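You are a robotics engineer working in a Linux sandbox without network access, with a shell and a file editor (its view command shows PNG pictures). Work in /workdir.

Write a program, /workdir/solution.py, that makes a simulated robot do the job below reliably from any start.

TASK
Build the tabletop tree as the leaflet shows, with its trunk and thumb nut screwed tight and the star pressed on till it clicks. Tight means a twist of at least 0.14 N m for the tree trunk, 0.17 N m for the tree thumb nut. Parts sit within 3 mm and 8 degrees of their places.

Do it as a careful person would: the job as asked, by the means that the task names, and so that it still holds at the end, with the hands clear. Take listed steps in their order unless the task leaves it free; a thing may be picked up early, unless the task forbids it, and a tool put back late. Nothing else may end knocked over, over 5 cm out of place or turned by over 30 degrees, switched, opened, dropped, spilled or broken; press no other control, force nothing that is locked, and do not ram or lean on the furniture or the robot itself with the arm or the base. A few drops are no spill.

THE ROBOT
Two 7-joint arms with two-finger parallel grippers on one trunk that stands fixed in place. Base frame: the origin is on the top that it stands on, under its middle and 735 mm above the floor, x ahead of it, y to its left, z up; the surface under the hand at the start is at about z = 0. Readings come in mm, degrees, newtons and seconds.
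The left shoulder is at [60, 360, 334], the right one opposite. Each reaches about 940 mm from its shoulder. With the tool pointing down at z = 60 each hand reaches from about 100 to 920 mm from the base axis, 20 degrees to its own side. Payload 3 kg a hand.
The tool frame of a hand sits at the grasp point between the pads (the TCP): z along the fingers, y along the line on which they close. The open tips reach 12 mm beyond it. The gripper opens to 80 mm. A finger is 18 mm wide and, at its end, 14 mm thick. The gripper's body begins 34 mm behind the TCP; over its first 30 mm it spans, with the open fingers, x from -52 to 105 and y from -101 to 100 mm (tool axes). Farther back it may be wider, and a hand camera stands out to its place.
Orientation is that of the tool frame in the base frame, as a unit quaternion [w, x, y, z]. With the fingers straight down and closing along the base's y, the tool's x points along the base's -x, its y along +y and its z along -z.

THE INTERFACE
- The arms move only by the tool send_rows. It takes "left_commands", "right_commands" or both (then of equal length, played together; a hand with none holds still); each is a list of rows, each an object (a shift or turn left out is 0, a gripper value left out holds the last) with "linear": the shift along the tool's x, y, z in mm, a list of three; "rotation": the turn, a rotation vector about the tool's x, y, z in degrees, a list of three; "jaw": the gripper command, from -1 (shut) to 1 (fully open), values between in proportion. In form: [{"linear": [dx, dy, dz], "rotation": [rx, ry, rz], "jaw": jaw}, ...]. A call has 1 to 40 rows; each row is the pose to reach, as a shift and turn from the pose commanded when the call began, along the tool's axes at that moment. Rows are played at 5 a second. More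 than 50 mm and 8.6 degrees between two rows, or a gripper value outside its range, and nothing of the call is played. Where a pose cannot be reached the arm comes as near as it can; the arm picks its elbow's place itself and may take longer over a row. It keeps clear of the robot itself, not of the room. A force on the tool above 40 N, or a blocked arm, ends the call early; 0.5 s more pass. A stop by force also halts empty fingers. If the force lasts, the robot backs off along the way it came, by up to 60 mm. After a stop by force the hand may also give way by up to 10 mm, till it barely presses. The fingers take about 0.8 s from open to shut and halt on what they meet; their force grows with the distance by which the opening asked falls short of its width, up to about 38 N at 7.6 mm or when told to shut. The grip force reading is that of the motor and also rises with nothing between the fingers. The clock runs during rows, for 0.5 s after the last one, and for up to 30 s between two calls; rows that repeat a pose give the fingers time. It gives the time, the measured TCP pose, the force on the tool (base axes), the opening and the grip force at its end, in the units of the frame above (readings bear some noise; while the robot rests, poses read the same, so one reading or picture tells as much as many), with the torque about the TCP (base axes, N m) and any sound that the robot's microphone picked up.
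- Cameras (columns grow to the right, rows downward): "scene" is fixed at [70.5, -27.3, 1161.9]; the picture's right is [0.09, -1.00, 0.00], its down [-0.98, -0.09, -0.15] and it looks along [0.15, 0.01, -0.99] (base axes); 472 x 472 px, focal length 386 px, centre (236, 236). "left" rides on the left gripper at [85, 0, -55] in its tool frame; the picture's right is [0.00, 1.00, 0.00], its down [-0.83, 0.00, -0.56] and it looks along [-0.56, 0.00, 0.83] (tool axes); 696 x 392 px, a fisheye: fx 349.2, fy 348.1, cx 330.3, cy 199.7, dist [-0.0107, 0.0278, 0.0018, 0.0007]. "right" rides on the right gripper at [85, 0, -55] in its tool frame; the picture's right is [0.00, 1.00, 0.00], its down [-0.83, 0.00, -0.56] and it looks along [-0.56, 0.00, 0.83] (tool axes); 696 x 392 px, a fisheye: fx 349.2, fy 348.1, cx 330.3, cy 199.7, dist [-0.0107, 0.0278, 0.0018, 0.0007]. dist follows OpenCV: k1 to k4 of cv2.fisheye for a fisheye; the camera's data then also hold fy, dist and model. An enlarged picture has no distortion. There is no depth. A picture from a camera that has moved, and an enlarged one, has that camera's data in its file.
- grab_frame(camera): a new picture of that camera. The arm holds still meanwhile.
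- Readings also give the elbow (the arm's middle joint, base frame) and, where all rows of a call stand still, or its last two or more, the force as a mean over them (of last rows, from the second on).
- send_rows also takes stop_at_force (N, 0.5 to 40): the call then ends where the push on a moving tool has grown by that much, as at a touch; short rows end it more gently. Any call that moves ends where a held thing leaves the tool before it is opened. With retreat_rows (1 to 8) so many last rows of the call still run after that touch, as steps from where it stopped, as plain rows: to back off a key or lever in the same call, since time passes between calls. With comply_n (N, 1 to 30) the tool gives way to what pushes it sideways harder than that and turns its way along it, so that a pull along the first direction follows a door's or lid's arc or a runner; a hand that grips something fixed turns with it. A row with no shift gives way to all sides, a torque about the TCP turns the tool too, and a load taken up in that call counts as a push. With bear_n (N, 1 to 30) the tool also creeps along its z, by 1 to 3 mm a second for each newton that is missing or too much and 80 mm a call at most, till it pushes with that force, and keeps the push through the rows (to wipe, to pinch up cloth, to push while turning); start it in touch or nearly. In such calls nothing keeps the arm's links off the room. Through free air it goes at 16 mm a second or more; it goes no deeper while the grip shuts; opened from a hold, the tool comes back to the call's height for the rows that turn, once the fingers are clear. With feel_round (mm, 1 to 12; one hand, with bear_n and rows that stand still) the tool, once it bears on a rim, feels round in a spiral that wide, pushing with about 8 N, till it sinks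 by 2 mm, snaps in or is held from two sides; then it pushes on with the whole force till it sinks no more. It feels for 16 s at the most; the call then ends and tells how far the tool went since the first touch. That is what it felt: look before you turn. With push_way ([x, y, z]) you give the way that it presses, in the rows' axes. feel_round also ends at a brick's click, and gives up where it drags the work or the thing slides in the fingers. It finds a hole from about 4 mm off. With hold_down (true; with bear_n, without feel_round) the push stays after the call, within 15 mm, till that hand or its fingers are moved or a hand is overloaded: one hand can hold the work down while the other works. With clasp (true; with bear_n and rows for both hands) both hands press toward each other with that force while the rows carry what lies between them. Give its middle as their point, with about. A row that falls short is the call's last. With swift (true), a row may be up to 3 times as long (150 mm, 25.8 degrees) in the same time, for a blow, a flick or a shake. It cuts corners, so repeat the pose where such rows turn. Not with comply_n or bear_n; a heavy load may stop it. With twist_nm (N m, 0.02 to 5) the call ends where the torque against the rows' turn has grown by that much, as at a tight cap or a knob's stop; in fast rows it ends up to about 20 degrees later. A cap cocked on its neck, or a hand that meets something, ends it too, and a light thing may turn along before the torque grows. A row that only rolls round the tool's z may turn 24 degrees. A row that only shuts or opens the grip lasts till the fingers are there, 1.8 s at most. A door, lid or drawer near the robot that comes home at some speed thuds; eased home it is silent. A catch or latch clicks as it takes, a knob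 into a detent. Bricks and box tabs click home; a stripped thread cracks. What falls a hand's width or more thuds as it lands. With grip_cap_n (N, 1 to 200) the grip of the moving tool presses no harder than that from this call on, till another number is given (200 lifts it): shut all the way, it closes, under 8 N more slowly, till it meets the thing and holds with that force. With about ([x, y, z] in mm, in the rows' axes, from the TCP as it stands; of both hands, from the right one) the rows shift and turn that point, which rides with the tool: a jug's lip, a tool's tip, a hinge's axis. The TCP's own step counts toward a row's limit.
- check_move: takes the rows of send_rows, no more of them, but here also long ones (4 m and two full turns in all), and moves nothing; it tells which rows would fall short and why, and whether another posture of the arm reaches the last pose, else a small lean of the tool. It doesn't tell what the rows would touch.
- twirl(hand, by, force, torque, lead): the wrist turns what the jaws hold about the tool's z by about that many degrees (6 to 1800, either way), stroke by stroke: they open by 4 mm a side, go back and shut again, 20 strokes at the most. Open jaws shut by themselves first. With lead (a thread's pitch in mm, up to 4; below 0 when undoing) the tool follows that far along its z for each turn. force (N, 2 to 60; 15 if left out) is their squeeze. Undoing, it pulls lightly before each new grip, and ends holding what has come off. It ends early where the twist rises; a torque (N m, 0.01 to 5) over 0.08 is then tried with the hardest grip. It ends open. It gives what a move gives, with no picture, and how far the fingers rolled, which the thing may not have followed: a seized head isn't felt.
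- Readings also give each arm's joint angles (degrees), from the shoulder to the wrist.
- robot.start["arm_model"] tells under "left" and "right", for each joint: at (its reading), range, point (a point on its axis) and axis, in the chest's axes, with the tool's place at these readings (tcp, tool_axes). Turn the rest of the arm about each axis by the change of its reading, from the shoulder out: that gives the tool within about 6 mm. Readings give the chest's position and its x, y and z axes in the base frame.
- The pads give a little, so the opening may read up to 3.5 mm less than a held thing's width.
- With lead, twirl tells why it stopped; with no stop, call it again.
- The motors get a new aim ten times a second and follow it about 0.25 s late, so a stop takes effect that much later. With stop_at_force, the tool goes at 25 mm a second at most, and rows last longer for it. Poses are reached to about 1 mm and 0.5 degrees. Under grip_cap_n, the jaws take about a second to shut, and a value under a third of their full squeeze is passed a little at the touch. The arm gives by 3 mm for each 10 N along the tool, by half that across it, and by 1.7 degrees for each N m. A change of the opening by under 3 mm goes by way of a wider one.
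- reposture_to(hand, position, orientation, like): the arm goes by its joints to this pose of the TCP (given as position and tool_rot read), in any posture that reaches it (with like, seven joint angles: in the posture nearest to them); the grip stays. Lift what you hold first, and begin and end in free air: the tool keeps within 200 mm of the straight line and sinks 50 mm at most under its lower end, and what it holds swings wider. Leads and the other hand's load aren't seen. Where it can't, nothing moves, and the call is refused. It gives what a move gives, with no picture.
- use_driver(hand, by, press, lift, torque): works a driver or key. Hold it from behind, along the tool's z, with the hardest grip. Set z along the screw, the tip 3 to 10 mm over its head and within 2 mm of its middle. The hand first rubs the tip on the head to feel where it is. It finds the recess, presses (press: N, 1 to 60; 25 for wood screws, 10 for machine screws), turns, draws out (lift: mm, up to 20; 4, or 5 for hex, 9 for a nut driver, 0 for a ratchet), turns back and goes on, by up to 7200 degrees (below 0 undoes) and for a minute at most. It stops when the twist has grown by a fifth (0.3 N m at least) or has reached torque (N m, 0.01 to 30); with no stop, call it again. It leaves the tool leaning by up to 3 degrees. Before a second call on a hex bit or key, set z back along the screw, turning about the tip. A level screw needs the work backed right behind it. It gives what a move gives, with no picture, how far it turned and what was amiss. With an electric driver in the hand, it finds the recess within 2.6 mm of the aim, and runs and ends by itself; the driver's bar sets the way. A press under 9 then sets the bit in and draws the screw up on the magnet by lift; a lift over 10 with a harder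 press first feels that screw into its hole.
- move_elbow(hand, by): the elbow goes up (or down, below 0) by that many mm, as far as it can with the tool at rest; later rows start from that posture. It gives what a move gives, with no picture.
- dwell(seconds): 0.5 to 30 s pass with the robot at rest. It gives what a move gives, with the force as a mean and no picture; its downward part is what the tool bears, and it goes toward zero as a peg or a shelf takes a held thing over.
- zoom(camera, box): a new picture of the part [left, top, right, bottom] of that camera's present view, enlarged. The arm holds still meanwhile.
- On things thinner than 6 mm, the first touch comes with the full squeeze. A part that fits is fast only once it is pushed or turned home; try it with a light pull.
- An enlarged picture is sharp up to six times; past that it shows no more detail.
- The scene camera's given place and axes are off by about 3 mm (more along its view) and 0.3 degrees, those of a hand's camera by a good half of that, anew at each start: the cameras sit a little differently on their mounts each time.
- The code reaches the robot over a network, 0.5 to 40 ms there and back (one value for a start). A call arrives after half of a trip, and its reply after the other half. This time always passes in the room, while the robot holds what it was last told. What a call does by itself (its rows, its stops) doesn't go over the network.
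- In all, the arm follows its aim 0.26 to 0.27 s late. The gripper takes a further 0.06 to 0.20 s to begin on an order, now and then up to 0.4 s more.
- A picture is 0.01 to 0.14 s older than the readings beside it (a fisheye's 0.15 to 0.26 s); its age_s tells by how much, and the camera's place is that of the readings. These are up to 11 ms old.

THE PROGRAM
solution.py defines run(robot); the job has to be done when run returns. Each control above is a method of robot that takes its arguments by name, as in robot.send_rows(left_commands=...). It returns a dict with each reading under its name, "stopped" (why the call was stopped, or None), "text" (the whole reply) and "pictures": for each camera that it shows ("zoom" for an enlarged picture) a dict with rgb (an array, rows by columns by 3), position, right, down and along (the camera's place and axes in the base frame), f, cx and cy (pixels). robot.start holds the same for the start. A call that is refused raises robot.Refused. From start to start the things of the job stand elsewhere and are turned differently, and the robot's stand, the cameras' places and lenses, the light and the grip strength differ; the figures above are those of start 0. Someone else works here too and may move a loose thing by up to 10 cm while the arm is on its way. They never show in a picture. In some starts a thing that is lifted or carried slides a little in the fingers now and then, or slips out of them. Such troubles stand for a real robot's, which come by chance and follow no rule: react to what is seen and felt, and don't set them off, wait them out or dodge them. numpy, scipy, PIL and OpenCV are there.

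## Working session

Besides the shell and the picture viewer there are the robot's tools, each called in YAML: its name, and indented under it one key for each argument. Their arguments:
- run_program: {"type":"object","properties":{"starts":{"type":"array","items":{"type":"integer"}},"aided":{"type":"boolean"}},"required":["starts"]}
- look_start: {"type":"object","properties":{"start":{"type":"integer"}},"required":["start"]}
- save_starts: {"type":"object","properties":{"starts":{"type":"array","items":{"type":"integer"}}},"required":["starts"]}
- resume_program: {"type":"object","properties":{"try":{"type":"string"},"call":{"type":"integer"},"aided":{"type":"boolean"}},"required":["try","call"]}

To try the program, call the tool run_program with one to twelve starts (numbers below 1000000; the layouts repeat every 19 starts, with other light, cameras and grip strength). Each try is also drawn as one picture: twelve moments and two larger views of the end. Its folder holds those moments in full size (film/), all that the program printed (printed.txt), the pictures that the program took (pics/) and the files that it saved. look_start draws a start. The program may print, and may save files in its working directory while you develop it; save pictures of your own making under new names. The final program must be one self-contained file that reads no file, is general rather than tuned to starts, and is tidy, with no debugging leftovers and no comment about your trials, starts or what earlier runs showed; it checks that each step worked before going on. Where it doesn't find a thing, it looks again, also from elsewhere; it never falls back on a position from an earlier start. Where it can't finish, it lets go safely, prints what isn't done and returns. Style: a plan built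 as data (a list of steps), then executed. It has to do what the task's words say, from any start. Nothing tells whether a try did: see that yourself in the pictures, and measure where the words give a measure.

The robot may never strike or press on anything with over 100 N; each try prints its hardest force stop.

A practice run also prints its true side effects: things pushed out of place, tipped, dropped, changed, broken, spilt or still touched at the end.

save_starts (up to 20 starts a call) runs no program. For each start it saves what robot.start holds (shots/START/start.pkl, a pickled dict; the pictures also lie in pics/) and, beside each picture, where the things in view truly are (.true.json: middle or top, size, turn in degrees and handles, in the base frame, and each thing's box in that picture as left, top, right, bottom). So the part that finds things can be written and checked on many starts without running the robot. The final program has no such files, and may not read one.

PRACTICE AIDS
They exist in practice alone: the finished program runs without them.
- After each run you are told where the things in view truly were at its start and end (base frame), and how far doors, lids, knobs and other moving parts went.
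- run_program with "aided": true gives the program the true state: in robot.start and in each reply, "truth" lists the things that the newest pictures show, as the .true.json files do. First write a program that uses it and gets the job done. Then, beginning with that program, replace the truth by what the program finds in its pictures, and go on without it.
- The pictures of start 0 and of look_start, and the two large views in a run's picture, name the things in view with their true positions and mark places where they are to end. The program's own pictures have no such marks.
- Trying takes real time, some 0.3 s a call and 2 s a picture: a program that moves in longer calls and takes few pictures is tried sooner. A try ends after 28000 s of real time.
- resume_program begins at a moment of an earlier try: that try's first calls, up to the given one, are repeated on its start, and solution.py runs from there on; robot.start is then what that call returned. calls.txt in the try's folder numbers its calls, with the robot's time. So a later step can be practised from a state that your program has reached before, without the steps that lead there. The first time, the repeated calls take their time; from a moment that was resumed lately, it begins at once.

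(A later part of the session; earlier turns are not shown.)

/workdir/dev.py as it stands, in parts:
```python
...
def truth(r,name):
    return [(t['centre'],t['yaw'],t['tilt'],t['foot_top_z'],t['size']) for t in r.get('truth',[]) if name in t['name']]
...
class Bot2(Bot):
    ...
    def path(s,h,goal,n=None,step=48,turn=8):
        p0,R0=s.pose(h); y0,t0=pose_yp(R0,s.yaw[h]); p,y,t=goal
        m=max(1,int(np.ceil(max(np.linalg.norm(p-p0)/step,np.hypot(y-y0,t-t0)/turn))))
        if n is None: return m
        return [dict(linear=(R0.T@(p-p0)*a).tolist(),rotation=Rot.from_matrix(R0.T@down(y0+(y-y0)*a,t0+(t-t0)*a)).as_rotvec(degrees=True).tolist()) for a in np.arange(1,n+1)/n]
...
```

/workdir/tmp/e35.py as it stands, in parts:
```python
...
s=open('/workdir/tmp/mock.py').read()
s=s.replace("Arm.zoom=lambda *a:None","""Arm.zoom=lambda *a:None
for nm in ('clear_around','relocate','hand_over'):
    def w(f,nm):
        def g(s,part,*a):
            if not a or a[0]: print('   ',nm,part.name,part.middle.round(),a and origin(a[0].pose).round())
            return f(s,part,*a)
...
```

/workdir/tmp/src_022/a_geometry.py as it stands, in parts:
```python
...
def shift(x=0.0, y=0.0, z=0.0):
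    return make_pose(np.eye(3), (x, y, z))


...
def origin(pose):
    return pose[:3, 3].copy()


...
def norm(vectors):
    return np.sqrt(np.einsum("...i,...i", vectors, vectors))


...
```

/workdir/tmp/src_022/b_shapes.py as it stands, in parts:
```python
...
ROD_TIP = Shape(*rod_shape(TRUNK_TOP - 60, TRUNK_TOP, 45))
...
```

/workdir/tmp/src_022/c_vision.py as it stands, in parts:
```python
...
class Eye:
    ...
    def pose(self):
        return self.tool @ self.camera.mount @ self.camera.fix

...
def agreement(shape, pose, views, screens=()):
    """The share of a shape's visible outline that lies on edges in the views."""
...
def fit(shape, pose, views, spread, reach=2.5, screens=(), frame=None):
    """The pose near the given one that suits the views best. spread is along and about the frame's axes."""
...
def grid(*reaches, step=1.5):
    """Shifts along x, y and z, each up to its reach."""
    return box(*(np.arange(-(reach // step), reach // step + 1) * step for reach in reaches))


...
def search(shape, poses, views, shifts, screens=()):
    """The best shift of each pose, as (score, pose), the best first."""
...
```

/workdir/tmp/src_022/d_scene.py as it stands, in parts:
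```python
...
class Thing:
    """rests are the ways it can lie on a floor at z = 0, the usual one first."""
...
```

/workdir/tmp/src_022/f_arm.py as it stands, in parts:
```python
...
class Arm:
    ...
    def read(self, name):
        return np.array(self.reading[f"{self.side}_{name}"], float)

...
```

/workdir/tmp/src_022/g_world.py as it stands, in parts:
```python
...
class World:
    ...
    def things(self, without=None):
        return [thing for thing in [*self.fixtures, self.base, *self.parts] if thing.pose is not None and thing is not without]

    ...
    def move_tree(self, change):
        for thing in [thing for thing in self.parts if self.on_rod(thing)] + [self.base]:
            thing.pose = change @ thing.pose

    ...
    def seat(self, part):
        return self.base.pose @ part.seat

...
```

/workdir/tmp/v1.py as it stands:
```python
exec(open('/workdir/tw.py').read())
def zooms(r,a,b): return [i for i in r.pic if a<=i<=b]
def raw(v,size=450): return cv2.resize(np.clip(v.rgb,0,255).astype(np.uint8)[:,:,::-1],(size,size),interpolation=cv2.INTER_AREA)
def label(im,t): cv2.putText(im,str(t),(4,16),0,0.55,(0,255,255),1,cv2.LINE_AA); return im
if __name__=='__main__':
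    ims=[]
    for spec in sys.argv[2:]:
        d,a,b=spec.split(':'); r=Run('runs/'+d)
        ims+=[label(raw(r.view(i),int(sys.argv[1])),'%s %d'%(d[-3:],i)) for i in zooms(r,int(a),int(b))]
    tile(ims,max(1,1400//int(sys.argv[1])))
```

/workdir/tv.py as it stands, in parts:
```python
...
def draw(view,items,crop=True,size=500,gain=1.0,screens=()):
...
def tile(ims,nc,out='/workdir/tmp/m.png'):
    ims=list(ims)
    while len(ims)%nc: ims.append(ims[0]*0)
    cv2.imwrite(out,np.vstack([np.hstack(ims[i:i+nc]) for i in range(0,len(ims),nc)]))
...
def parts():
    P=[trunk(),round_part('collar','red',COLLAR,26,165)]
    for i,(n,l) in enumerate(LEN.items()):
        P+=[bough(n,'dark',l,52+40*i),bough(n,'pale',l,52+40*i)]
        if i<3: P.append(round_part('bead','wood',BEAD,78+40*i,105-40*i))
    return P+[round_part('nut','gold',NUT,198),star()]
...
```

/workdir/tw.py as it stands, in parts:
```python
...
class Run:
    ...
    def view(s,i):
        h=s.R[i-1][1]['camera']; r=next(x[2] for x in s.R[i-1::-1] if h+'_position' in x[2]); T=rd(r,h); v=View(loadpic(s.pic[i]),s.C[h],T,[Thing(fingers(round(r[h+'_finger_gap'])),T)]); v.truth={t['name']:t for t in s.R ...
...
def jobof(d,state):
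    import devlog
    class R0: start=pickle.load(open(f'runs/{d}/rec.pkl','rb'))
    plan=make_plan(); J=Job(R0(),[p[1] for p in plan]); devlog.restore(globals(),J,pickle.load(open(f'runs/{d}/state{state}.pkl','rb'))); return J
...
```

run_program:
  starts: [32,52,72,93,113,134,161,200]
  aided: true

```text
start 32: the program ran to its end; ended at 1357 s after 990 calls; force stops 0; side effects: none; picture: runs/022_start32/film.png
truly, at the start (base frame, mm): tree collar middle [540.0, 70.0, 19.0], turned -90.0 degrees; longest dark bough middle [363.0, 276.0, 22.0], turned 179.0 degrees; longest pale bough middle [451.0, -357.0, 22.0], turned -112.0 degrees; wooden bead middle [345.0, 55.0, 16.0], turned -109.0 degrees; long dark bough middle [276.0, 153.0, 22.0], turned 90.0 degrees; long pale bough middle [548.0, -300.0, 22.0], turned -95.0 degrees; wooden bead middle [436.0, 86.0, 16.0], turned 54.0 degrees; short dark bough middle [539.0, 241.0, 22.0], turned 155.0 degrees; short pale bough middle [305.0, -389.0, 22.0], turned -146.0 degrees; wooden bead middle [163.0, -214.0, 7.0], turned 146.0 degrees; shortest dark bough middle [266.0, -70.0, 22.0], turned -34.0 degrees; shortest pale bough middle [370.0, -195.0, 22.0], turned 138.0 degrees; tree trunk middle [540.0, -190.0, 108.0], turned -90.0 degrees; tree thumb nut middle [214.0, 68.0, 14.0], turned 37.0 degrees; tree star middle [270.0, -240.0, 45.0], turned -90.0 degrees; leaflet middle [684.0, -60.0, 142.0], turned -90.0 degrees
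truly, at the end (base frame, mm): tree collar middle [420.0, -59.0, 45.0], turned -41.0 degrees; longest dark bough middle [420.0, -59.0, 76.0], turned -90.0 degrees; longest pale bough middle [420.0, -59.0, 76.0], turned 180.0 degrees; wooden bead middle [420.0, -59.0, 176.0], turned 56.0 degrees; long dark bough middle [421.0, -58.0, 116.0], turned 90.0 degrees; long pale bough middle [420.0, -58.0, 116.0], turned 0.0 degrees; wooden bead middle [420.0, -58.0, 136.0], turned 80.0 degrees; short dark bough middle [420.0, -58.0, 156.0], turned 90.0 degrees; short pale bough middle [420.0, -59.0, 156.0], turned 180.0 degrees; wooden bead middle [421.0, -59.0, 96.0], turned 14.0 degrees; shortest dark bough middle [420.0, -58.0, 196.0], turned -90.0 degrees; shortest pale bough middle [416.0, -55.0, 214.0], turned -160.0 degrees; tree trunk middle [420.0, -59.0, 134.0], turned 22.0 degrees; tree thumb nut middle [214.0, 68.0, 14.0], turned 37.0 degrees; tree star middle [270.0, -240.0, 45.0], turned -90.0 degrees
shortest pale bough: it is not on the tree
shortest pale bough: the shortest pale bough is not to be seen
shortest pale bough: the shortest pale bough is not to be seen
shortest pale bough: the shortest pale bough is not to be seen
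Not done: shortest pale bough, thumb nut, star

start 52: the program ran to its end; ended at 1761 s after 1025 calls; force stops 0; side effects: none; picture: runs/022_start52/film.png
truly, at the start (base frame, mm): tree collar middle [431.0, 198.0, 19.0], turned 17.0 degrees; longest dark bough middle [382.0, 372.0, 22.0], turned -113.0 degrees; longest pale bough middle [560.0, -230.0, 22.0], turned -169.0 degrees; wooden bead middle [189.0, -76.0, 16.0], turned -71.0 degrees; long dark bough middle [170.0, 85.0, 22.0], turned 157.0 degrees; long pale bough middle [165.0, -230.0, 21.0], turned 12.0 degrees; wooden bead middle [126.0, 177.0, 7.0], turned -25.0 degrees; short dark bough middle [315.0, 183.0, 22.0], turned 5.0 degrees; short pale bough middle [392.0, -146.0, 22.0], turned -47.0 degrees; wooden bead middle [496.0, -46.0, 16.0], turned -118.0 degrees; shortest dark bough middle [498.0, 308.0, 22.0], turned 38.0 degrees; shortest pale bough middle [530.0, -305.0, 22.0], turned -33.0 degrees; tree trunk middle [490.0, -90.0, 108.0], turned -90.0 degrees; tree thumb nut middle [190.0, 285.0, 14.0], turned 53.0 degrees; tree star middle [220.0, -140.0, 45.0], turned -90.0 degrees; leaflet middle [634.0, 40.0, 142.0], turned -90.0 degrees
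truly, at the end (base frame, mm): tree collar middle [371.0, 39.0, 45.0], turned -111.0 degrees; longest dark bough middle [371.0, 40.0, 76.0], turned -88.0 degrees; longest pale bough middle [371.0, 40.0, 76.0], turned 2.0 degrees; wooden bead middle [370.0, 39.0, 136.0], turned -24.0 degrees; long dark bough middle [371.0, 39.0, 116.0], turned -90.0 degrees; long pale bough middle [371.0, 39.0, 116.0], turned 1.0 degrees; wooden bead middle [370.0, 39.0, 96.0], turned 117.0 degrees; short dark bough middle [371.0, 39.0, 156.0], turned -91.0 degrees; short pale bough middle [371.0, 39.0, 156.0], turned 179.0 degrees; wooden bead middle [370.0, 39.0, 176.0], turned -177.0 degrees; shortest dark bough middle [371.0, 39.0, 196.0], turned 89.0 degrees; shortest pale bough middle [371.0, 40.0, 196.0], turned -1.0 degrees; tree trunk middle [371.0, 39.0, 134.0], turned 4.0 degrees; tree thumb nut middle [371.0, 39.0, 214.0], turned 69.0 degrees; tree star middle [371.0, 39.0, 250.0], turned -90.0 degrees
long dark bough: the long dark bough has left the fingers
long dark bough: the long dark bough has left the fingers
long pale bough: the long pale bough has left the fingers
The tree is built.

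start 72: the program ran to its end; ended at 875 s after 547 calls; force stops 0; side effects: none; picture: runs/022_start72/film.png
truly, at the start (base frame, mm): tree collar middle [448.0, 119.0, 19.0], turned 5.0 degrees; longest dark bough middle [507.0, 213.0, 22.0], turned 83.0 degrees; longest pale bough middle [496.0, -325.0, 22.0], turned -114.0 degrees; wooden bead middle [340.0, 189.0, 16.0], turned 13.0 degrees; long dark bough middle [154.0, 113.0, 13.0], turned 87.0 degrees; long pale bough middle [221.0, -93.0, 22.0], turned 177.0 degrees; wooden bead middle [222.0, 39.0, 16.0], turned -14.0 degrees; short dark bough middle [593.0, 212.0, 22.0], turned 144.0 degrees; short pale bough middle [271.0, -352.0, 22.0], turned 121.0 degrees; wooden bead middle [526.0, -85.0, 16.0], turned -157.0 degrees; shortest dark bough middle [332.0, 294.0, 22.0], turned -73.0 degrees; shortest pale bough middle [363.0, -212.0, 22.0], turned -18.0 degrees; tree trunk middle [540.0, -190.0, 108.0], turned -90.0 degrees; tree thumb nut middle [285.0, -22.0, 14.0], turned 44.0 degrees; tree star middle [270.0, -240.0, 45.0], turned -90.0 degrees; leaflet middle [684.0, -60.0, 142.0], turned -90.0 degrees
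truly, at the end (base frame, mm): tree collar middle [420.0, -59.0, 45.0], turned 2.0 degrees; longest dark bough middle [420.0, -59.0, 76.0], turned 90.0 degrees; longest pale bough middle [421.0, -60.0, 76.0], turned 0.0 degrees; wooden bead middle [340.0, 189.0, 16.0], turned 13.0 degrees; long dark bough middle [574.0, 91.0, 16.0], turned 87.0 degrees; long pale bough middle [221.0, -93.0, 22.0], turned 177.0 degrees; wooden bead middle [222.0, 39.0, 16.0], turned -14.0 degrees; short dark bough middle [593.0, 212.0, 22.0], turned 144.0 degrees; short pale bough middle [271.0, -352.0, 22.0], turned 121.0 degrees; wooden bead middle [421.0, -59.0, 96.0], turned 106.0 degrees; shortest dark bough middle [332.0, 294.0, 22.0], turned -73.0 degrees; shortest pale bough middle [363.0, -212.0, 22.0], turned -18.0 degrees; tree trunk middle [420.0, -59.0, 134.0], turned 21.0 degrees; tree thumb nut middle [285.0, -22.0, 14.0], turned 44.0 degrees; tree star middle [270.0, -240.0, 45.0], turned -90.0 degrees
collar: the fingers shut to 0.2 mm, not on 54 mm
long dark bough: the long dark bough has left the fingers
long dark bough: the fingers shut to 0.0 mm, not on 26 mm
long dark bough: the fingers shut to 0.0 mm, not on 26 mm
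long dark bough: the fingers shut to 0.2 mm, not on 26 mm
Not done: long dark bough, long pale bough, bead, short dark bough, short pale bough, bead, shortest dark bough, shortest pale bough, thumb nut, star

start 93: the program ran to its end; ended at 1649 s after 953 calls; force stops 0; side effects: none; picture: runs/022_start93/film.png
truly, at the start (base frame, mm): tree collar middle [490.0, 20.0, 19.0], turned -90.0 degrees; longest dark bough middle [322.0, 254.0, 22.0], turned -1.0 degrees; longest pale bough middle [410.0, -375.0, 22.0], turned -90.0 degrees; wooden bead middle [162.0, -100.0, 16.0], turned 124.0 degrees; long dark bough middle [566.0, 173.0, 22.0], turned -18.0 degrees; long pale bough middle [345.0, -341.0, 22.0], turned 102.0 degrees; wooden bead middle [413.0, 73.0, 16.0], turned -34.0 degrees; short dark bough middle [318.0, 164.0, 22.0], turned 112.0 degrees; short pale bough middle [230.0, -419.0, 22.0], turned 59.0 degrees; wooden bead middle [210.0, 65.0, 16.0], turned -2.0 degrees; shortest dark bough middle [139.0, 63.0, 10.0], turned -78.0 degrees; shortest pale bough middle [491.0, -393.0, 22.0], turned 76.0 degrees; tree trunk middle [490.0, -240.0, 108.0], turned -90.0 degrees; tree thumb nut middle [295.0, -266.0, 14.0], turned -95.0 degrees; tree star middle [220.0, -290.0, 45.0], turned -90.0 degrees; leaflet middle [634.0, -110.0, 142.0], turned -90.0 degrees
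truly, at the end (base frame, mm): tree collar middle [373.0, -111.0, 45.0], turned -31.0 degrees; longest dark bough middle [374.0, -112.0, 76.0], turned 89.0 degrees; longest pale bough middle [374.0, -113.0, 76.0], turned 0.0 degrees; wooden bead middle [373.0, -111.0, 96.0], turned -136.0 degrees; long dark bough middle [372.0, -111.0, 116.0], turned 90.0 degrees; long pale bough middle [372.0, -111.0, 116.0], turned 180.0 degrees; wooden bead middle [373.0, -111.0, 176.0], turned -29.0 degrees; short dark bough middle [373.0, -112.0, 156.0], turned 89.0 degrees; short pale bough middle [373.0, -112.0, 156.0], turned -1.0 degrees; wooden bead middle [373.0, -112.0, 136.0], turned 64.0 degrees; shortest dark bough middle [373.0, -112.0, 196.0], turned 88.0 degrees; shortest pale bough middle [373.0, -112.0, 196.0], turned 178.0 degrees; tree trunk middle [373.0, -112.0, 134.0], turned 34.0 degrees; tree thumb nut middle [373.0, -112.0, 214.0], turned 21.0 degrees; tree star middle [373.0, -112.0, 250.0], turned -90.0 degrees
The tree is built.

start 113: the program ran to its end; ended at 1460 s after 824 calls; force stops 0; side effects: none; picture: runs/022_start113/film.png
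truly, at the start (base frame, mm): tree collar middle [438.0, -16.0, 19.0], turned 12.0 degrees; longest dark bough middle [350.0, 105.0, 22.0], turned -90.0 degrees; longest pale bough middle [410.0, -425.0, 22.0], turned -90.0 degrees; wooden bead middle [122.0, 17.0, 7.0], turned 133.0 degrees; long dark bough middle [224.0, 133.0, 22.0], turned 155.0 degrees; long pale bough middle [533.0, -439.0, 22.0], turned 178.0 degrees; wooden bead middle [97.0, -114.0, 7.0], turned 109.0 degrees; short dark bough middle [479.0, 190.0, 22.0], turned 98.0 degrees; short pale bough middle [319.0, -456.0, 22.0], turned -179.0 degrees; wooden bead middle [304.0, -301.0, 16.0], turned 173.0 degrees; shortest dark bough middle [178.0, -132.0, 22.0], turned 171.0 degrees; shortest pale bough middle [521.0, -484.0, 22.0], turned 5.0 degrees; tree trunk middle [490.0, -290.0, 108.0], turned -90.0 degrees; tree thumb nut middle [247.0, 36.0, 14.0], turned 115.0 degrees; tree star middle [220.0, -340.0, 45.0], turned -90.0 degrees; leaflet middle [634.0, -160.0, 142.0], turned -90.0 degrees
truly, at the end (base frame, mm): tree collar middle [370.0, -163.0, 45.0], turned -9.0 degrees; longest dark bough middle [370.0, -164.0, 76.0], turned -90.0 degrees; longest pale bough middle [370.0, -164.0, 76.0], turned 0.0 degrees; wooden bead middle [371.0, -163.0, 176.0], turned 62.0 degrees; long dark bough middle [371.0, -163.0, 116.0], turned -91.0 degrees; long pale bough middle [371.0, -163.0, 116.0], turned -1.0 degrees; wooden bead middle [371.0, -163.0, 96.0], turned -32.0 degrees; short dark bough middle [371.0, -163.0, 156.0], turned 89.0 degrees; short pale bough middle [370.0, -163.0, 156.0], turned 179.0 degrees; wooden bead middle [370.0, -163.0, 136.0], turned -18.0 degrees;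 shortest dark bough middle [371.0, -163.0, 196.0], turned 89.0 degrees; shortest pale bough middle [371.0, -163.0, 196.0], turned 179.0 degrees; tree trunk middle [371.0, -163.0, 134.0], turned 16.0 degrees; tree thumb nut middle [371.0, -163.0, 214.0], turned 138.0 degrees; tree star middle [371.0, -163.0, 250.0], turned -90.0 degrees
bead: no room for the hand
The tree is built.

start 134: the program ran to its end; ended at 1185 s after 726 calls; force stops 0; side effects: none; picture: runs/022_start134/film.png
truly, at the start (base frame, mm): tree collar middle [249.0, -42.0, 19.0], turned -109.0 degrees; longest dark bough middle [403.0, 159.0, 22.0], turned 147.0 degrees; longest pale bough middle [415.0, -254.0, 22.0], turned 98.0 degrees; wooden bead middle [178.0, -133.0, 16.0], turned 49.0 degrees; long dark bough middle [218.0, 240.0, 22.0], turned -142.0 degrees; long pale bough middle [248.0, -407.0, 22.0], turned -93.0 degrees; wooden bead middle [78.0, -228.0, 7.0], turned -130.0 degrees; short dark bough middle [362.0, 47.0, 22.0], turned -7.0 degrees; short pale bough middle [131.0, -183.0, 19.0], turned 176.0 degrees; wooden bead middle [297.0, -296.0, 16.0], turned 40.0 degrees; shortest dark bough middle [495.0, -74.0, 22.0], turned 66.0 degrees; shortest pale bough middle [354.0, -246.0, 22.0], turned 73.0 degrees; tree trunk middle [490.0, -190.0, 108.0], turned -90.0 degrees; tree thumb nut middle [143.0, 64.0, 5.0], turned -135.0 degrees; tree star middle [220.0, -240.0, 45.0], turned -90.0 degrees; leaflet middle [634.0, -60.0, 142.0], turned -90.0 degrees
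truly, at the end (base frame, mm): tree collar middle [371.0, -60.0, 45.0], turned -145.0 degrees; longest dark bough middle [370.0, -60.0, 76.0], turned 90.0 degrees; longest pale bough middle [370.0, -60.0, 76.0], turned -180.0 degrees; wooden bead middle [371.0, -60.0, 136.0], turned 124.0 degrees; long dark bough middle [371.0, -60.0, 116.0], turned 90.0 degrees; long pale bough middle [371.0, -60.0, 116.0], turned -180.0 degrees; wooden bead middle [78.0, -228.0, 7.0], turned -130.0 degrees; short dark bough middle [371.0, -60.0, 156.0], turned 90.0 degrees; short pale bough middle [371.0, -60.0, 156.0], turned -1.0 degrees; wooden bead middle [371.0, -60.0, 96.0], turned 172.0 degrees; shortest dark bough middle [476.0, 279.0, 22.0], turned 90.0 degrees; shortest pale bough middle [354.0, -246.0, 22.0], turned 73.0 degrees; tree trunk middle [370.0, -60.0, 134.0], turned 40.0 degrees; tree thumb nut middle [143.0, 64.0, 5.0], turned -135.0 degrees; tree star middle [405.0, 138.0, 37.0], turned -135.0 degrees
bead: no way to take it
bead: the left hand fell short
bead: the left hand fell short
bead: the left hand fell short
Not done: bead, shortest dark bough, shortest pale bough, thumb nut, star

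start 161: the program ran to its end; ended at 1699 s after 1005 calls; force stops 0; side effects: none; picture: runs/022_start161/film.png
truly, at the start (base frame, mm): tree collar middle [478.0, 161.0, 19.0], turned -18.0 degrees; longest dark bough middle [216.0, -20.0, 22.0], turned -178.0 degrees; longest pale bough middle [391.0, -357.0, 22.0], turned -154.0 degrees; wooden bead middle [233.0, 69.0, 16.0], turned -52.0 degrees; long dark bough middle [350.0, 84.0, 22.0], turned -103.0 degrees; long pale bough middle [181.0, -260.0, 19.0], turned 49.0 degrees; wooden bead middle [550.0, 78.0, 16.0], turned -64.0 degrees; short dark bough middle [567.0, 224.0, 22.0], turned -69.0 degrees; short pale bough middle [564.0, -438.0, 22.0], turned -35.0 degrees; wooden bead middle [400.0, -245.0, 16.0], turned -68.0 degrees; shortest dark bough middle [463.0, 237.0, 22.0], turned 147.0 degrees; shortest pale bough middle [311.0, -232.0, 22.0], turned 88.0 degrees; tree trunk middle [540.0, -240.0, 108.0], turned -90.0 degrees; tree thumb nut middle [212.0, -122.0, 14.0], turned 18.0 degrees; tree star middle [270.0, -290.0, 45.0], turned -90.0 degrees; leaflet middle [684.0, -110.0, 142.0], turned -90.0 degrees
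truly, at the end (base frame, mm): tree collar middle [421.0, -110.0, 45.0], turned -12.0 degrees; longest dark bough middle [421.0, -110.0, 76.0], turned 90.0 degrees; longest pale bough middle [422.0, -111.0, 76.0], turned 179.0 degrees; wooden bead middle [420.0, -111.0, 176.0], turned -83.0 degrees; long dark bough middle [420.0, -110.0, 116.0], turned -91.0 degrees; long pale bough middle [420.0, -110.0, 116.0], turned -1.0 degrees; wooden bead middle [421.0, -110.0, 136.0], turned -91.0 degrees; short dark bough middle [421.0, -110.0, 156.0], turned -92.0 degrees; short pale bough middle [421.0, -110.0, 156.0], turned -2.0 degrees; wooden bead middle [421.0, -110.0, 96.0], turned -35.0 degrees; shortest dark bough middle [420.0, -111.0, 196.0], turned 88.0 degrees; shortest pale bough middle [420.0, -111.0, 196.0], turned 178.0 degrees; tree trunk middle [421.0, -110.0, 134.0], turned 6.0 degrees; tree thumb nut middle [421.0, -110.0, 214.0], turned 80.0 degrees; tree star middle [421.0, -110.0, 250.0], turned -90.0 degrees
longest pale bough: the longest pale bough has left the fingers
longest pale bough: the right arm was stopped: stopped (right hand): the held thing left the tool; the commanded pose is now the measured one
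short dark bough: the short dark bough is not where it was
The tree is built.

start 200: the program ran to its end; ended at 1444 s after 808 calls; force stops 0; side effects: none; picture: runs/022_start200/film.png
truly, at the start (base frame, mm): tree collar middle [540.0, 20.0, 19.0], turned -90.0 degrees; longest dark bough middle [588.0, 220.0, 22.0], turned -67.0 degrees; longest pale bough middle [431.0, -469.0, 22.0], turned -90.0 degrees; wooden bead middle [483.0, -3.0, 16.0], turned 55.0 degrees; long dark bough middle [343.0, 231.0, 22.0], turned -105.0 degrees; long pale bough middle [231.0, -236.0, 22.0], turned 4.0 degrees; wooden bead middle [212.0, 129.0, 16.0], turned 178.0 degrees; short dark bough middle [371.0, 26.0, 22.0], turned -5.0 degrees; short pale bough middle [392.0, -346.0, 22.0], turned 8.0 degrees; wooden bead middle [247.0, -79.0, 16.0], turned -73.0 degrees; shortest dark bough middle [490.0, 105.0, 22.0], turned -54.0 degrees; shortest pale bough middle [490.0, -322.0, 22.0], turned 94.0 degrees; tree trunk middle [540.0, -240.0, 108.0], turned -90.0 degrees; tree thumb nut middle [431.0, -282.0, 14.0], turned 118.0 degrees; tree star middle [270.0, -290.0, 45.0], turned -90.0 degrees; leaflet middle [684.0, -110.0, 142.0], turned -90.0 degrees
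truly, at the end (base frame, mm): tree collar middle [421.0, -112.0, 45.0], turned -124.0 degrees; longest dark bough middle [422.0, -112.0, 76.0], turned -89.0 degrees; longest pale bough middle [422.0, -112.0, 76.0], turned 1.0 degrees; wooden bead middle [421.0, -112.0, 176.0], turned 108.0 degrees; long dark bough middle [421.0, -111.0, 116.0], turned -90.0 degrees; long pale bough middle [422.0, -111.0, 116.0], turned 0.0 degrees; wooden bead middle [421.0, -111.0, 96.0], turned 118.0 degrees; short dark bough middle [421.0, -112.0, 156.0], turned -90.0 degrees; short pale bough middle [421.0, -112.0, 156.0], turned 0.0 degrees; wooden bead middle [422.0, -112.0, 136.0], turned -69.0 degrees; shortest dark bough middle [421.0, -112.0, 196.0], turned -91.0 degrees; shortest pale bough middle [421.0, -112.0, 196.0], turned -1.0 degrees; tree trunk middle [421.0, -111.0, 134.0], turned 15.0 degrees; tree thumb nut middle [421.0, -111.0, 214.0], turned 180.0 degrees; tree star middle [421.0, -111.0, 250.0], turned -90.0 degrees
long pale bough: no room for the hand
The tree is built.
```

```bash
cd /workdir; cat tmp/S.sh tmp/L.sh; for s in 93 113 200; do echo $s; grep -E "STEP|sight_tip" runs/022_start$s/log.txt | sed -E 's/.*(STEP [0-9]+).*/\1/; s/.*base \[ *([-0-9. ]+)\].*tyaw ([-0-9.]+).*/ \1 y\2/; s/.*base \[ *([-0-9. ]+)\].*/ \1/' | tr '\n' ' ' | sed 's/STEP /|/g; s/  */ /g; s/ 22\. / /g'; echo; done; tmp/S.sh 022_start32 12 200 | head -30
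```

```text
#!/bin/bash
# S.sh run step [width]: non-call lines of a step
awk -v s=$2 '$3=="STEP"{on=($4==s)} on' /workdir/runs/$1/log.txt | grep -v '  #' | grep -v look_for | cut -c6- | sed -e 's/\[cpu [0-9.]*\] //' -e 's/  */ /g' -e 's/\[ /[/g' | cut -c1-${3:-190}
#!/bin/bash
# L.sh run from to [width]: call lines without zoom/dwell
awk -v a=$2 -v b=$3 '{ if ($3 ~ /^#/) { n=substr($3,2)+0 } } n>=a && n<=b' /workdir/runs/$1/log.txt | grep -v -e zoom -e dwell | cut -c12- | sed -e 's/send_ //' -e 's/  */ /g' -e 's/, /,/g' -e 's/stop_=/s/' -e 's/ (\(left\|right\) hand)//' -e 's/the torque against.*/TWIST/' -e 's/ q\[[^]]*,\([-0-9]*\)\]/ j\1/' | cut -c1-${4:-130}
93
|0 369.9 -110.7 y-90.0 |1 371.9 -112.7 22.6 y-90.0 |2 372.2 -112.4 21.5 y-90.0 |3 372.3 -112.5 21.5 y-90.0 |4 372.5 -111.9 22.5 y-90.0 |5 372.6 -112.4 22.8 y-90.0 |6 372.7 -112.6 21.5 y-90.0 |7 372.8 -112.6 22.5 y-90.0 |8 372.3 -111.9 22.7 |9 372.7 -112.5 21.5 y-90.0 |10 372.5 -111.9 22.6 y-90.0 |11 372.7 -112.3 21.9 y-90.0 |12 372.6 -112.2 23.1 y-90.0 |13 372.9 -112.2 22.9 y-90.0 |14 372.9 -111.5 22.2 y-90.0 
113
|0 370.2 -160.7 y-90.0 |1 371.1 -162.6 22.8 y-90.0 |2 371.5 -162.9 23. |3 371.7 -163.1 21.4 y-90.0 |4 371.4 -163.4 22.7 y-90.0 |5 371.5 -163.1 21.4 |6 371.7 -163.1 21.6 y-90.0 |7 371.9 -163.5 22.7 y-90.0 |8 372. -163.7 22.8 y-90.0 |9 371.9 -163.4 22.9 y-90.0 |10 371.3 -163.9 22.2 y-90.0 |11 371.4 -163.7 21.9 |12 371.3 -163.4 22.9 y-90.0 |13 370.9 -163.4 22.8 y-90.0 |14 371. -163.3 22.2 y-90.0 
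200
|0 419.3 -110.5 21.8 y-90.0 |1 419.6 -110. 22.5 y-90.0 |2 419.9 -110. 21.4 y-90.0 |3 419.9 -110.6 21.4 y-90.0 |4 421.1 -110.9 22.5 y-91.0 |5 420.9 -111.2 21.7 |6 421.2 -111.2 21.9 y-91.0 |7 421.3 -110.7 22.3 y-91.0 |8 421.6 -110.6 22.7 y-91.0 |9 421.4 -111.2 22.6 y-91.0 |10 421.7 -110.7 22.5 y-91.0 |11 421.6 -111.1 22.9 y-91.0 |12 421.9 -111.1 23. y-91.0 |13 421.2 -111.5 22.7 y-91.0 |14 421.1 -111.7 22.6 y-91.0 
 930 STEP 12 shortest pale bough (after call 601)
 930 improve shortest pale bough: take right c4.3 hold[-28.2 0. 16.7 0. -30. 0. ] w14 at[369.4 -196.3 9. ] short0 / put None
 941 sight shortest pale bough [369.8 -194.5 22.1] y137.4 err [-0.2 0.5 0.1] yaw -0.6 tilt 0.0/0 like [0.85, 0.85, 0.85]
 950 take shortest pale bough
 959 sight_tip base [412.2 -55.5 22. ] y0.0 err [-8.8 2.5 -5. ] yaw -90.0 tilt 0.0/0 tyaw -90.0 agr [0.56, 0.56] trunk err [-8.8 2.5 -0.5] yaw -22.0 tilt 0.0/0
 959 watch 1 skew [-4.2 -3.5 -2.8] agr [0.49]
 959 sight_held change [0.5 -0.1 0.2 0. 0.7 -0. ] err [-0.7 -0.5 1. ] yaw -0.1 tilt 0.6/0 agr [0.41, 0.41]
 968 watch 1 skew [-4.1 -2.3 -2.6] agr [0.51]
 968 sight_held change [4.5 -0.4 -2.6 0.1 1.1 0.3] err [-5.7 -0.3 0.6] yaw -0.5 tilt 1.2/1 agr [0.47, 0.75]
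 987 watch 1 skew [-3.8 -2.9 -2.4] agr [0.52]
 987 sight_held change [0.1 -0.7 1. 0.2 -0.1 0.5] err [-6.2 -1.6 1.8] yaw 0.6 tilt 0.1/0 agr [0.71, 0.71]
 1007 watch 1 skew [-0.6 4.8 -0.7] agr [0.45]
 1007 sight_held change [-8.9 0.1 -3.7 0. -0.2 -0.1] err [0.5 -1.7 -5.5] yaw 0.9 tilt 0.4/0 agr [0.29, 0.65]
 1014 watch 1 skew [-0.6 4.8 -0.7] agr [0.65]
 1014 sight_held change [0.6 0. 0.1 0. -0.2 -0. ] err [0.1 -0.9 -5.5] yaw 0.9 tilt 0.2/0 agr [0.64, 0.63]
 1014 sunk True
 1014 enter right c1.9 hold[-28.9 -1.2 23.7 -0.1 -28.5 -0.7] w14 at[415.8 -55.5 183. ] short0 peck [3.6 0. 0. ]
 1032 lower False left 26.0
 1041 find_on_rod False shortest pale bough None miss None like [0.18, 0.31]
 1046 find_on_rod False shortest pale bough None miss None like [0.2, 0.18]
 1046 PRINT shortest pale bough: it is not on the tree
 1085 find_tree base [419.7 -60. 22. ] y0.0 no truth
 1085 find_on_rod False shortest pale bough None miss None like [0.23, 0.46]
 1085 find_on_rod False shortest pale bough None miss None like [0.23, 0.46]
 1126 find_tree base [419.7 -58.5 22. ] y0.0 no truth
 1126 find_on_rod False shortest pale bough None miss None like [0.21, 0.33]
 1126 find_on_rod False shortest pale bough None miss None like [0.21, 0.33]
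 1151 find_tree base [419.7 -60. 22. ] y0.0 no truth
 1151 find_on_rod False shortest pale bough None miss None like [0.2, 0.25]
 1151 find_on_rod False shortest pale bough None miss None like [0.2, 0.25]
```

```bash
cd /workdir; cat > tmp/t23.py <<'EOF'
import sys; sys.path.insert(0,'/workdir')
exec(open('/workdir/tmp/v1.py').read().split("if __name__")[0])
d='022_start32'; r=Run('runs/'+d,12); J=jobof(d,12)
L=open(r.d+'/log.txt').read().split('\n'); z=[]; step=0
for l in L:
    m=re.search(r'STEP (\d+)',l)
    if m: step=int(m.group(1))
    m=re.search(r'#(\d+) zoom',l)
    if m: z.append(int(m.group(1)))
    if step==12 and 'sight_tip' in l: break
ims=[]; tip=J.seat(J.parts[0]); print(origin(tip),z[-2:]); V=[r.view(i) for i in z[-2:]]
for v in V:
    ims.append(raw(v,600))
for v in V: ims.append(draw(v,[(ROD_TIP,tip),(ROD_TIP,shift(412.2,-55.5,35))],size=600,screens=J.things(J.parts[0])))
tile(ims,2)
EOF
python3 tmp/t23.py; grep -h "sight_tip \[" runs/022_*/log.txt | sed -E 's/.*agr (\[[^]]*\]) trunk (err \[[^]]*\])?.*/\1 \2/' | awk '{gsub(/[\[\],]/," "); e=sqrt($4*$4+$5*$5); if (e>1.6 && e<50) print}'
```

```text
[420.4 -58.1  36. ] [620, 623]
 0.33  0.35  err   -9.8 -42.7 -45.5 
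 0.2  0.21  err   -0.7 -38.7 -44.5 
 0.22  0.41  err   -8.6 -37.9 -44.1 
 0.19  0.15  err  -11.7 -36.5 -43.7 
 0.4  0.2  err   -0.6 -36.8 -44.5 
 0.56  0.56  err  -8.8  2.5 -0.5 
 0.28  0.27  err   -0.6 -39.8 -46.4 
 0.2  0.26  err   -1.2 -38.9 -44.7 
 0.21  0.21  err    1.9 -38.7 -43.5 
```

View /workdir/tmp/m.png

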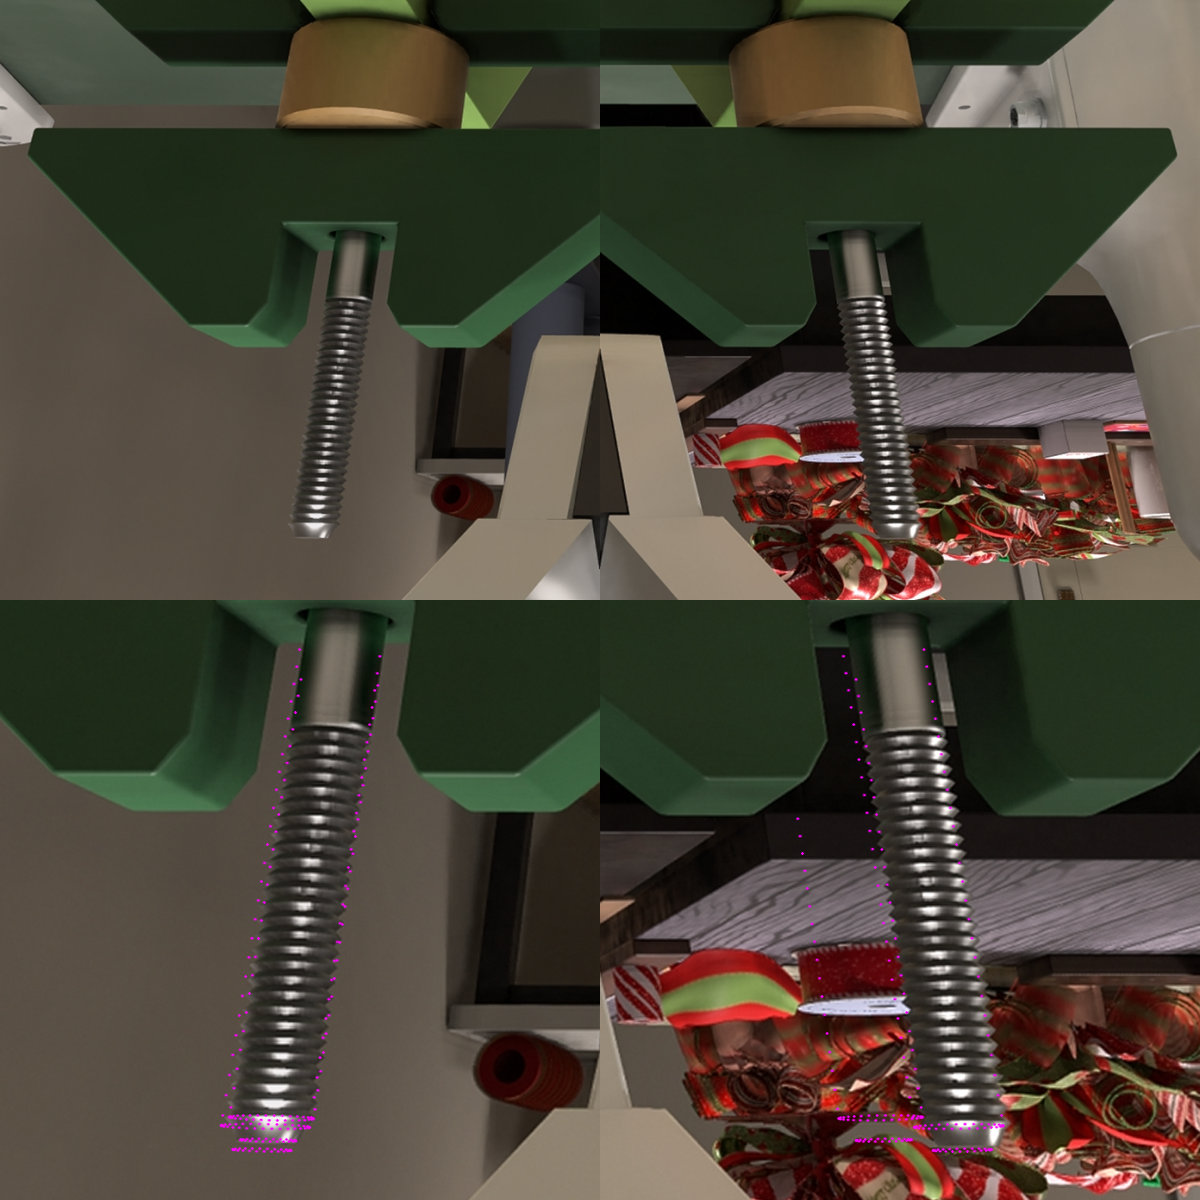

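```bash
cd /workdir; cat > tmp/t24.py <<'EOF'
import sys; sys.path.insert(0,'/workdir')
exec(open('/workdir/tmp/v1.py').read().split("if __name__")[0])
def events(r,key):
    z=[]; step=0; seen=set()
    for l in open(r.d+'/log.txt'):
        m=re.search(r'STEP (\d+)',l)
        if m: step=int(m.group(1))
        m=re.search(r'#(\d+) zoom',l)
        if m: z.append(int(m.group(1)))
        if key in l and step not in seen: seen.add(step); yield step,z[-2:],l
if __name__=='__main__':
  for d in sys.argv[1:]:
    r=Run('runs/'+d,1); out=[]
    for step,z,l in events(r,' sight_tip '):
        if step==0: continue
        J=jobof(d,step); V=[r.view(i) for i in z]; trunk=J.parts[0]; J.parts[step].pose=None
        J.move_tree(shift(z=9-J.base.pose[2,3])); tip=Thing(ROD_TIP,J.seat(trunk)); others=J.things(trunk)
        T=V[0].truth.get('tree trunk') or V[1].truth.get('tree trunk')
        tiles = [shift(*tile) @ tip.pose for tile in grid(12, 12, 0, step=6)]
        starts = [tip.pose] + [pose for _, pose in search(tip.shape, tiles, V, grid(3, 3, 0, step=0.75), others)[:6]]
        fits = [fit(tip.shape, start, V, (2, 2, 1, 0.01, 0.01, 0.01), 1.5, others) for start in starts]
        top=[p for p in J.parts[1:] if p.placed][-2:]
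        def sc(p):
            ch=shift(*origin(p)-origin(tip.pose))
            return [agreement(tip.shape,p,[v],others) for v in V]+[np.mean([agreement(t.shape,ch@t.pose,V,J.things(t)) for t in top] or [0])]
        far=[p for p in fits if norm(origin(p)-origin(fits[0]))>2.5]
        a=sc(fits[0]); b=max([sc(p) for p in far] or [[0,0,0]],key=lambda s:s[0]+s[1])
        e=norm(origin(fits[0])[:2]-T['centre'][:2]) if T else -1
        if min(a[:2])<0.55 or sum(b[:2])>sum(a[:2])-0.35 or e>1.5: print(d,step,'e%.1f'%e,np.round(a,2),np.round(b,2),flush=True)
EOF
python3 tmp/t24.py 022_start{32,52,72,93} 021_start{82,163} > tmp/f1.txt 2>&1 & python3 tmp/t24.py 022_start{113,134,161,200} 021_start{41,103}; wait; cat tmp/f1.txt
```

```text
022_start113 1 e2.4 [0.1 0.3 0. ] [0.3 0.5 0. ]
Traceback (most recent call last):
  File "/workdir/tmp/t24.py", line 16, in <module>
    J=jobof(d,step); V=[r.view(i) for i in z]; trunk=J.parts[0]; J.parts[step].pose=None
  File "<string>", line 30, in jobof
  File "<string>", line 2003, in make_plan
TypeError: 'Part' object is not callableTraceback (most recent call last):
  File "/workdir/tmp/t24.py", line 16, in <module>
    J=jobof(d,step); V=[r.view(i) for i in z]; trunk=J.parts[0]; J.parts[step].pose=None
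  File "<string>", line 30, in jobof
  File "<string>", line 2003, in make_plan
TypeError: 'Part' object is not callable
```

```bash
cd /workdir; sed -i 's/trunk=J.parts\[0\]/trk=J.parts[0]/; s/J.seat(trunk)/J.seat(trk)/; s/J.things(trunk)/J.things(trk)/' tmp/t24.py; python3 tmp/t24.py 022_start{32,52,72,93} 021_start{82,163} > tmp/f1.txt 2>&1 & python3 tmp/t24.py 022_start{113,134,161,200} 021_start{41,103}; wait; cat tmp/f1.txt
```

```text
022_start113 1 e2.4 [0.1 0.3 0. ] [0.3 0.5 0. ]
022_start113 5 e0.5 [0.7 0.8 0. ] [0.6 0.6 0. ]
022_start113 6 e0.3 [0.7 0.7 0. ] [0.3 0.7 0. ]
022_start113 11 e0.9 [0.6 0.7 0.6] [0.4 0.7 0.1]
022_start134 2 e0.5 [0.7 0.6 0. ] [0.8 0.3 0. ]
022_start134 3 e0.5 [0.7 0.8 0. ] [0.8 0.4 0. ]
022_start134 7 e0.3 [0.8 0.8 0.7] [0.6 0.6 0.3]
022_start161 2 e0.7 [0.7 0.8 0. ] [0.5 0.8 0. ]
022_start161 3 e0.8 [0. 0. 0.] [0. 0. 0.]
022_start161 5 e0.6 [0.6 0.7 0. ] [0.7 0.6 0. ]
022_start161 11 e0.2 [0.7 0.7 0.7] [0.8 0.3 0.1]
022_start161 12 e0.3 [0.7 0.7 0.5] [0.6 0.5 0.1]
022_start200 2 e0.1 [0.8 0.7 0. ] [0.7 0.8 0. ]
022_start200 5 e0.2 [0.6 0.7 0. ] [0.3 0.8 0. ]
022_start200 6 e0.3 [0.7 0.7 0.2] [0.6 0.5 0.1]
022_start200 12 e0.1 [0.7 0.6 0.6] [0.5 0.6 0.2]
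021_start41 2 e0.6 [0.6 0.7 0. ] [0.3 0.8 0. ]
021_start41 3 e0.3 [0.6 0.8 0. ] [0.3 0.8 0. ]
021_start41 5 e0.5 [0.7 0.8 0. ] [0.7 0.5 0. ]
021_start41 11 e0.4 [0.7 0.7 0.4] [0.4 0.7 0.2]
021_start103 2 e0.8 [0.8 0.7 0. ] [0.5 0.7 0. ]
021_start103 3 e0.2 [0.7 0.7 0. ] [0.7 0.6 0. ]
021_start103 5 e0.3 [0.6 0.7 0. ] [0.3 0.7 0. ]
021_start103 6 e0.5 [0.7 0.8 0.4] [0.8 0.4 0. ]
021_start103 9 e0.4 [0.7 0.8 0.2] [0.8 0.4 0.1]
022_start32 2 e0.3 [0.7 0.7 0. ] [0.4 0.7 0. ]
022_start32 5 e0.3 [0.6 0.8 0. ] [0.3 0.8 0. ]
022_start32 8 e0.4 [0.7 0.7 0.6] [0.4 0.8 0.1]
022_start32 12 e0.4 [0.6 0.7 0.6] [0.7 0.7 0.2]
022_start52 2 e0.4 [0.6 0.7 0. ] [0.3 0.7 0. ]
022_start52 6 e0.6 [0. 0. 0.] [0. 0. 0.]
022_start52 7 e0.5 [0.8 0.6 0.7] [0.5 0.6 0.3]
022_start52 11 e0.7 [0.6 0.6 0.5] [0.7 0.3 0.1]
022_start72 2 e0.4 [0.6 0.6 0. ] [0.8 0.4 0. ]
022_start72 5 e0.3 [0. 0. 0.] [0. 0. 0.]
022_start93 2 e0.5 [0.8 0.7 0. ] [0.8 0.3 0. ]
022_start93 4 e0.5 [0.8 0.8 0.8] [0.6 0.7 0.5]
022_start93 6 e0.7 [0.7 0.8 0. ] [0.7 0.3 0. ]
022_start93 11 e0.4 [0.6 0.7 0.5] [0.8 0.3 0.1]
021_start82 1 e3.4 [0.7 0.1 0. ] [0.8 0.7 0. ]
021_start82 2 e0.6 [0.7 0.7 0. ] [0.3 0.8 0. ]
021_start82 3 e0.5 [0.5 0.8 0. ] [0.2 0.8 0. ]
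021_start82 5 e0.1 [0.8 0.8 0.2] [0.5 0.8 0.1]
021_start82 11 e0.1 [0.7 0.8 0.5] [0.4 0.8 0.2]
021_start82 12 e1.3 [0.7 0.6 0.6] [0.6 0.5 0.2]
021_start163 2 e0.5 [0.8 0.7 0. ] [0.6 0.7 0. ]
021_start163 5 e0.5 [0.6 0.7 0. ] [0.7 0.4 0. ]
021_start163 11 e0.5 [0.7 0.6 0.6] [0.8 0.3 0.1]
```

```bash
cd /workdir; tmp/L.sh 022_start32 690 720 110 | head -40; python3 tmp/v1.py 350 022_start32:676:730
```

```text
 #690 r n10 p[444.9,-53.6,236.7] F[0.8,-0.6,3.5] Tz0.04 gap13.0 j-152 
lower [cpu 0.1] False left 26.0
 #691 r n1 p[443.8,-53.6,235.6] F[0.8,0.7,-0.2] Tz0.02 gap23.1 j-152 
 #692 r n8 p[411.8,32.2,247.9] F[-0.9,1.3,-0.1] Tz0.02 gap23.1 j-144 
 #695 r n2 p[410.5,32.1,272.2] F[-0.2,-1.3,-1.1] Tz0.02 gap23.1 j-143 
 #696 repos r n0 p[408.1,-139.1,275.4] F[0.1,-0.5,-0.4] Tz-0.05 gap23.1 j-158 
 #697 r n2 p[408.2,-137.9,247.2] F[0.7,0.4,-0.4] Tz0.00 gap23.1 j-159 
find_on_rod [cpu 0.5] False shortest pale bough None miss None like [0.18,0.31]
 #700 r n5 p[444.1,-95.4,281.6] F[-0.2,0.0,-0.2] Tz0.02 gap23.1 j-155 
 #703 r n3 p[445.8,-14.2,283.3] F[0.7,0.2,-0.1] Tz-0.01 gap23.1 j-147 
find_on_rod [cpu 0.5] False shortest pale bough None miss None like [0.2,0.18]
PRINT shortest pale bough: it is not on the tree
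 #706 repos r n0 p[329.3,-370.3,700.1] F[0.1,-0.8,-0.2] Tz0.01 gap23.1 j-3 
 #707 r n2 p[330.3,-370.4,699.9] F[0.4,-0.3,0.1] Tz-0.02 gap23.1 j-3 
 #708 repos l n0 p[478.8,16.8,434.6] F[-0.3,-0.8,0.3] Tz0.05 gap23.4 j13 
 #709 l n2 p[479.9,17.0,434.4] F[-0.3,0.0,0.0] Tz-0.01 gap79.6 j13 
 #713 repos l n0 p[356.8,283.1,434.9] F[-0.3,-0.1,0.3] Tz-0.01 gap79.6 j-42 
 #714 l n2 p[357.1,282.7,434.9] F[-0.3,-0.1,-0.6] Tz-0.01 gap79.6 j-42 
 #718 repos l n0 p[550.8,145.7,434.6] F[-0.6,-0.2,0.4] Tz0.00 gap79.6 j-65 
 #719 l n2 p[550.7,146.0,434.8] F[1.3,-0.4,0.1] Tz0.01 gap79.6 j-65 
```

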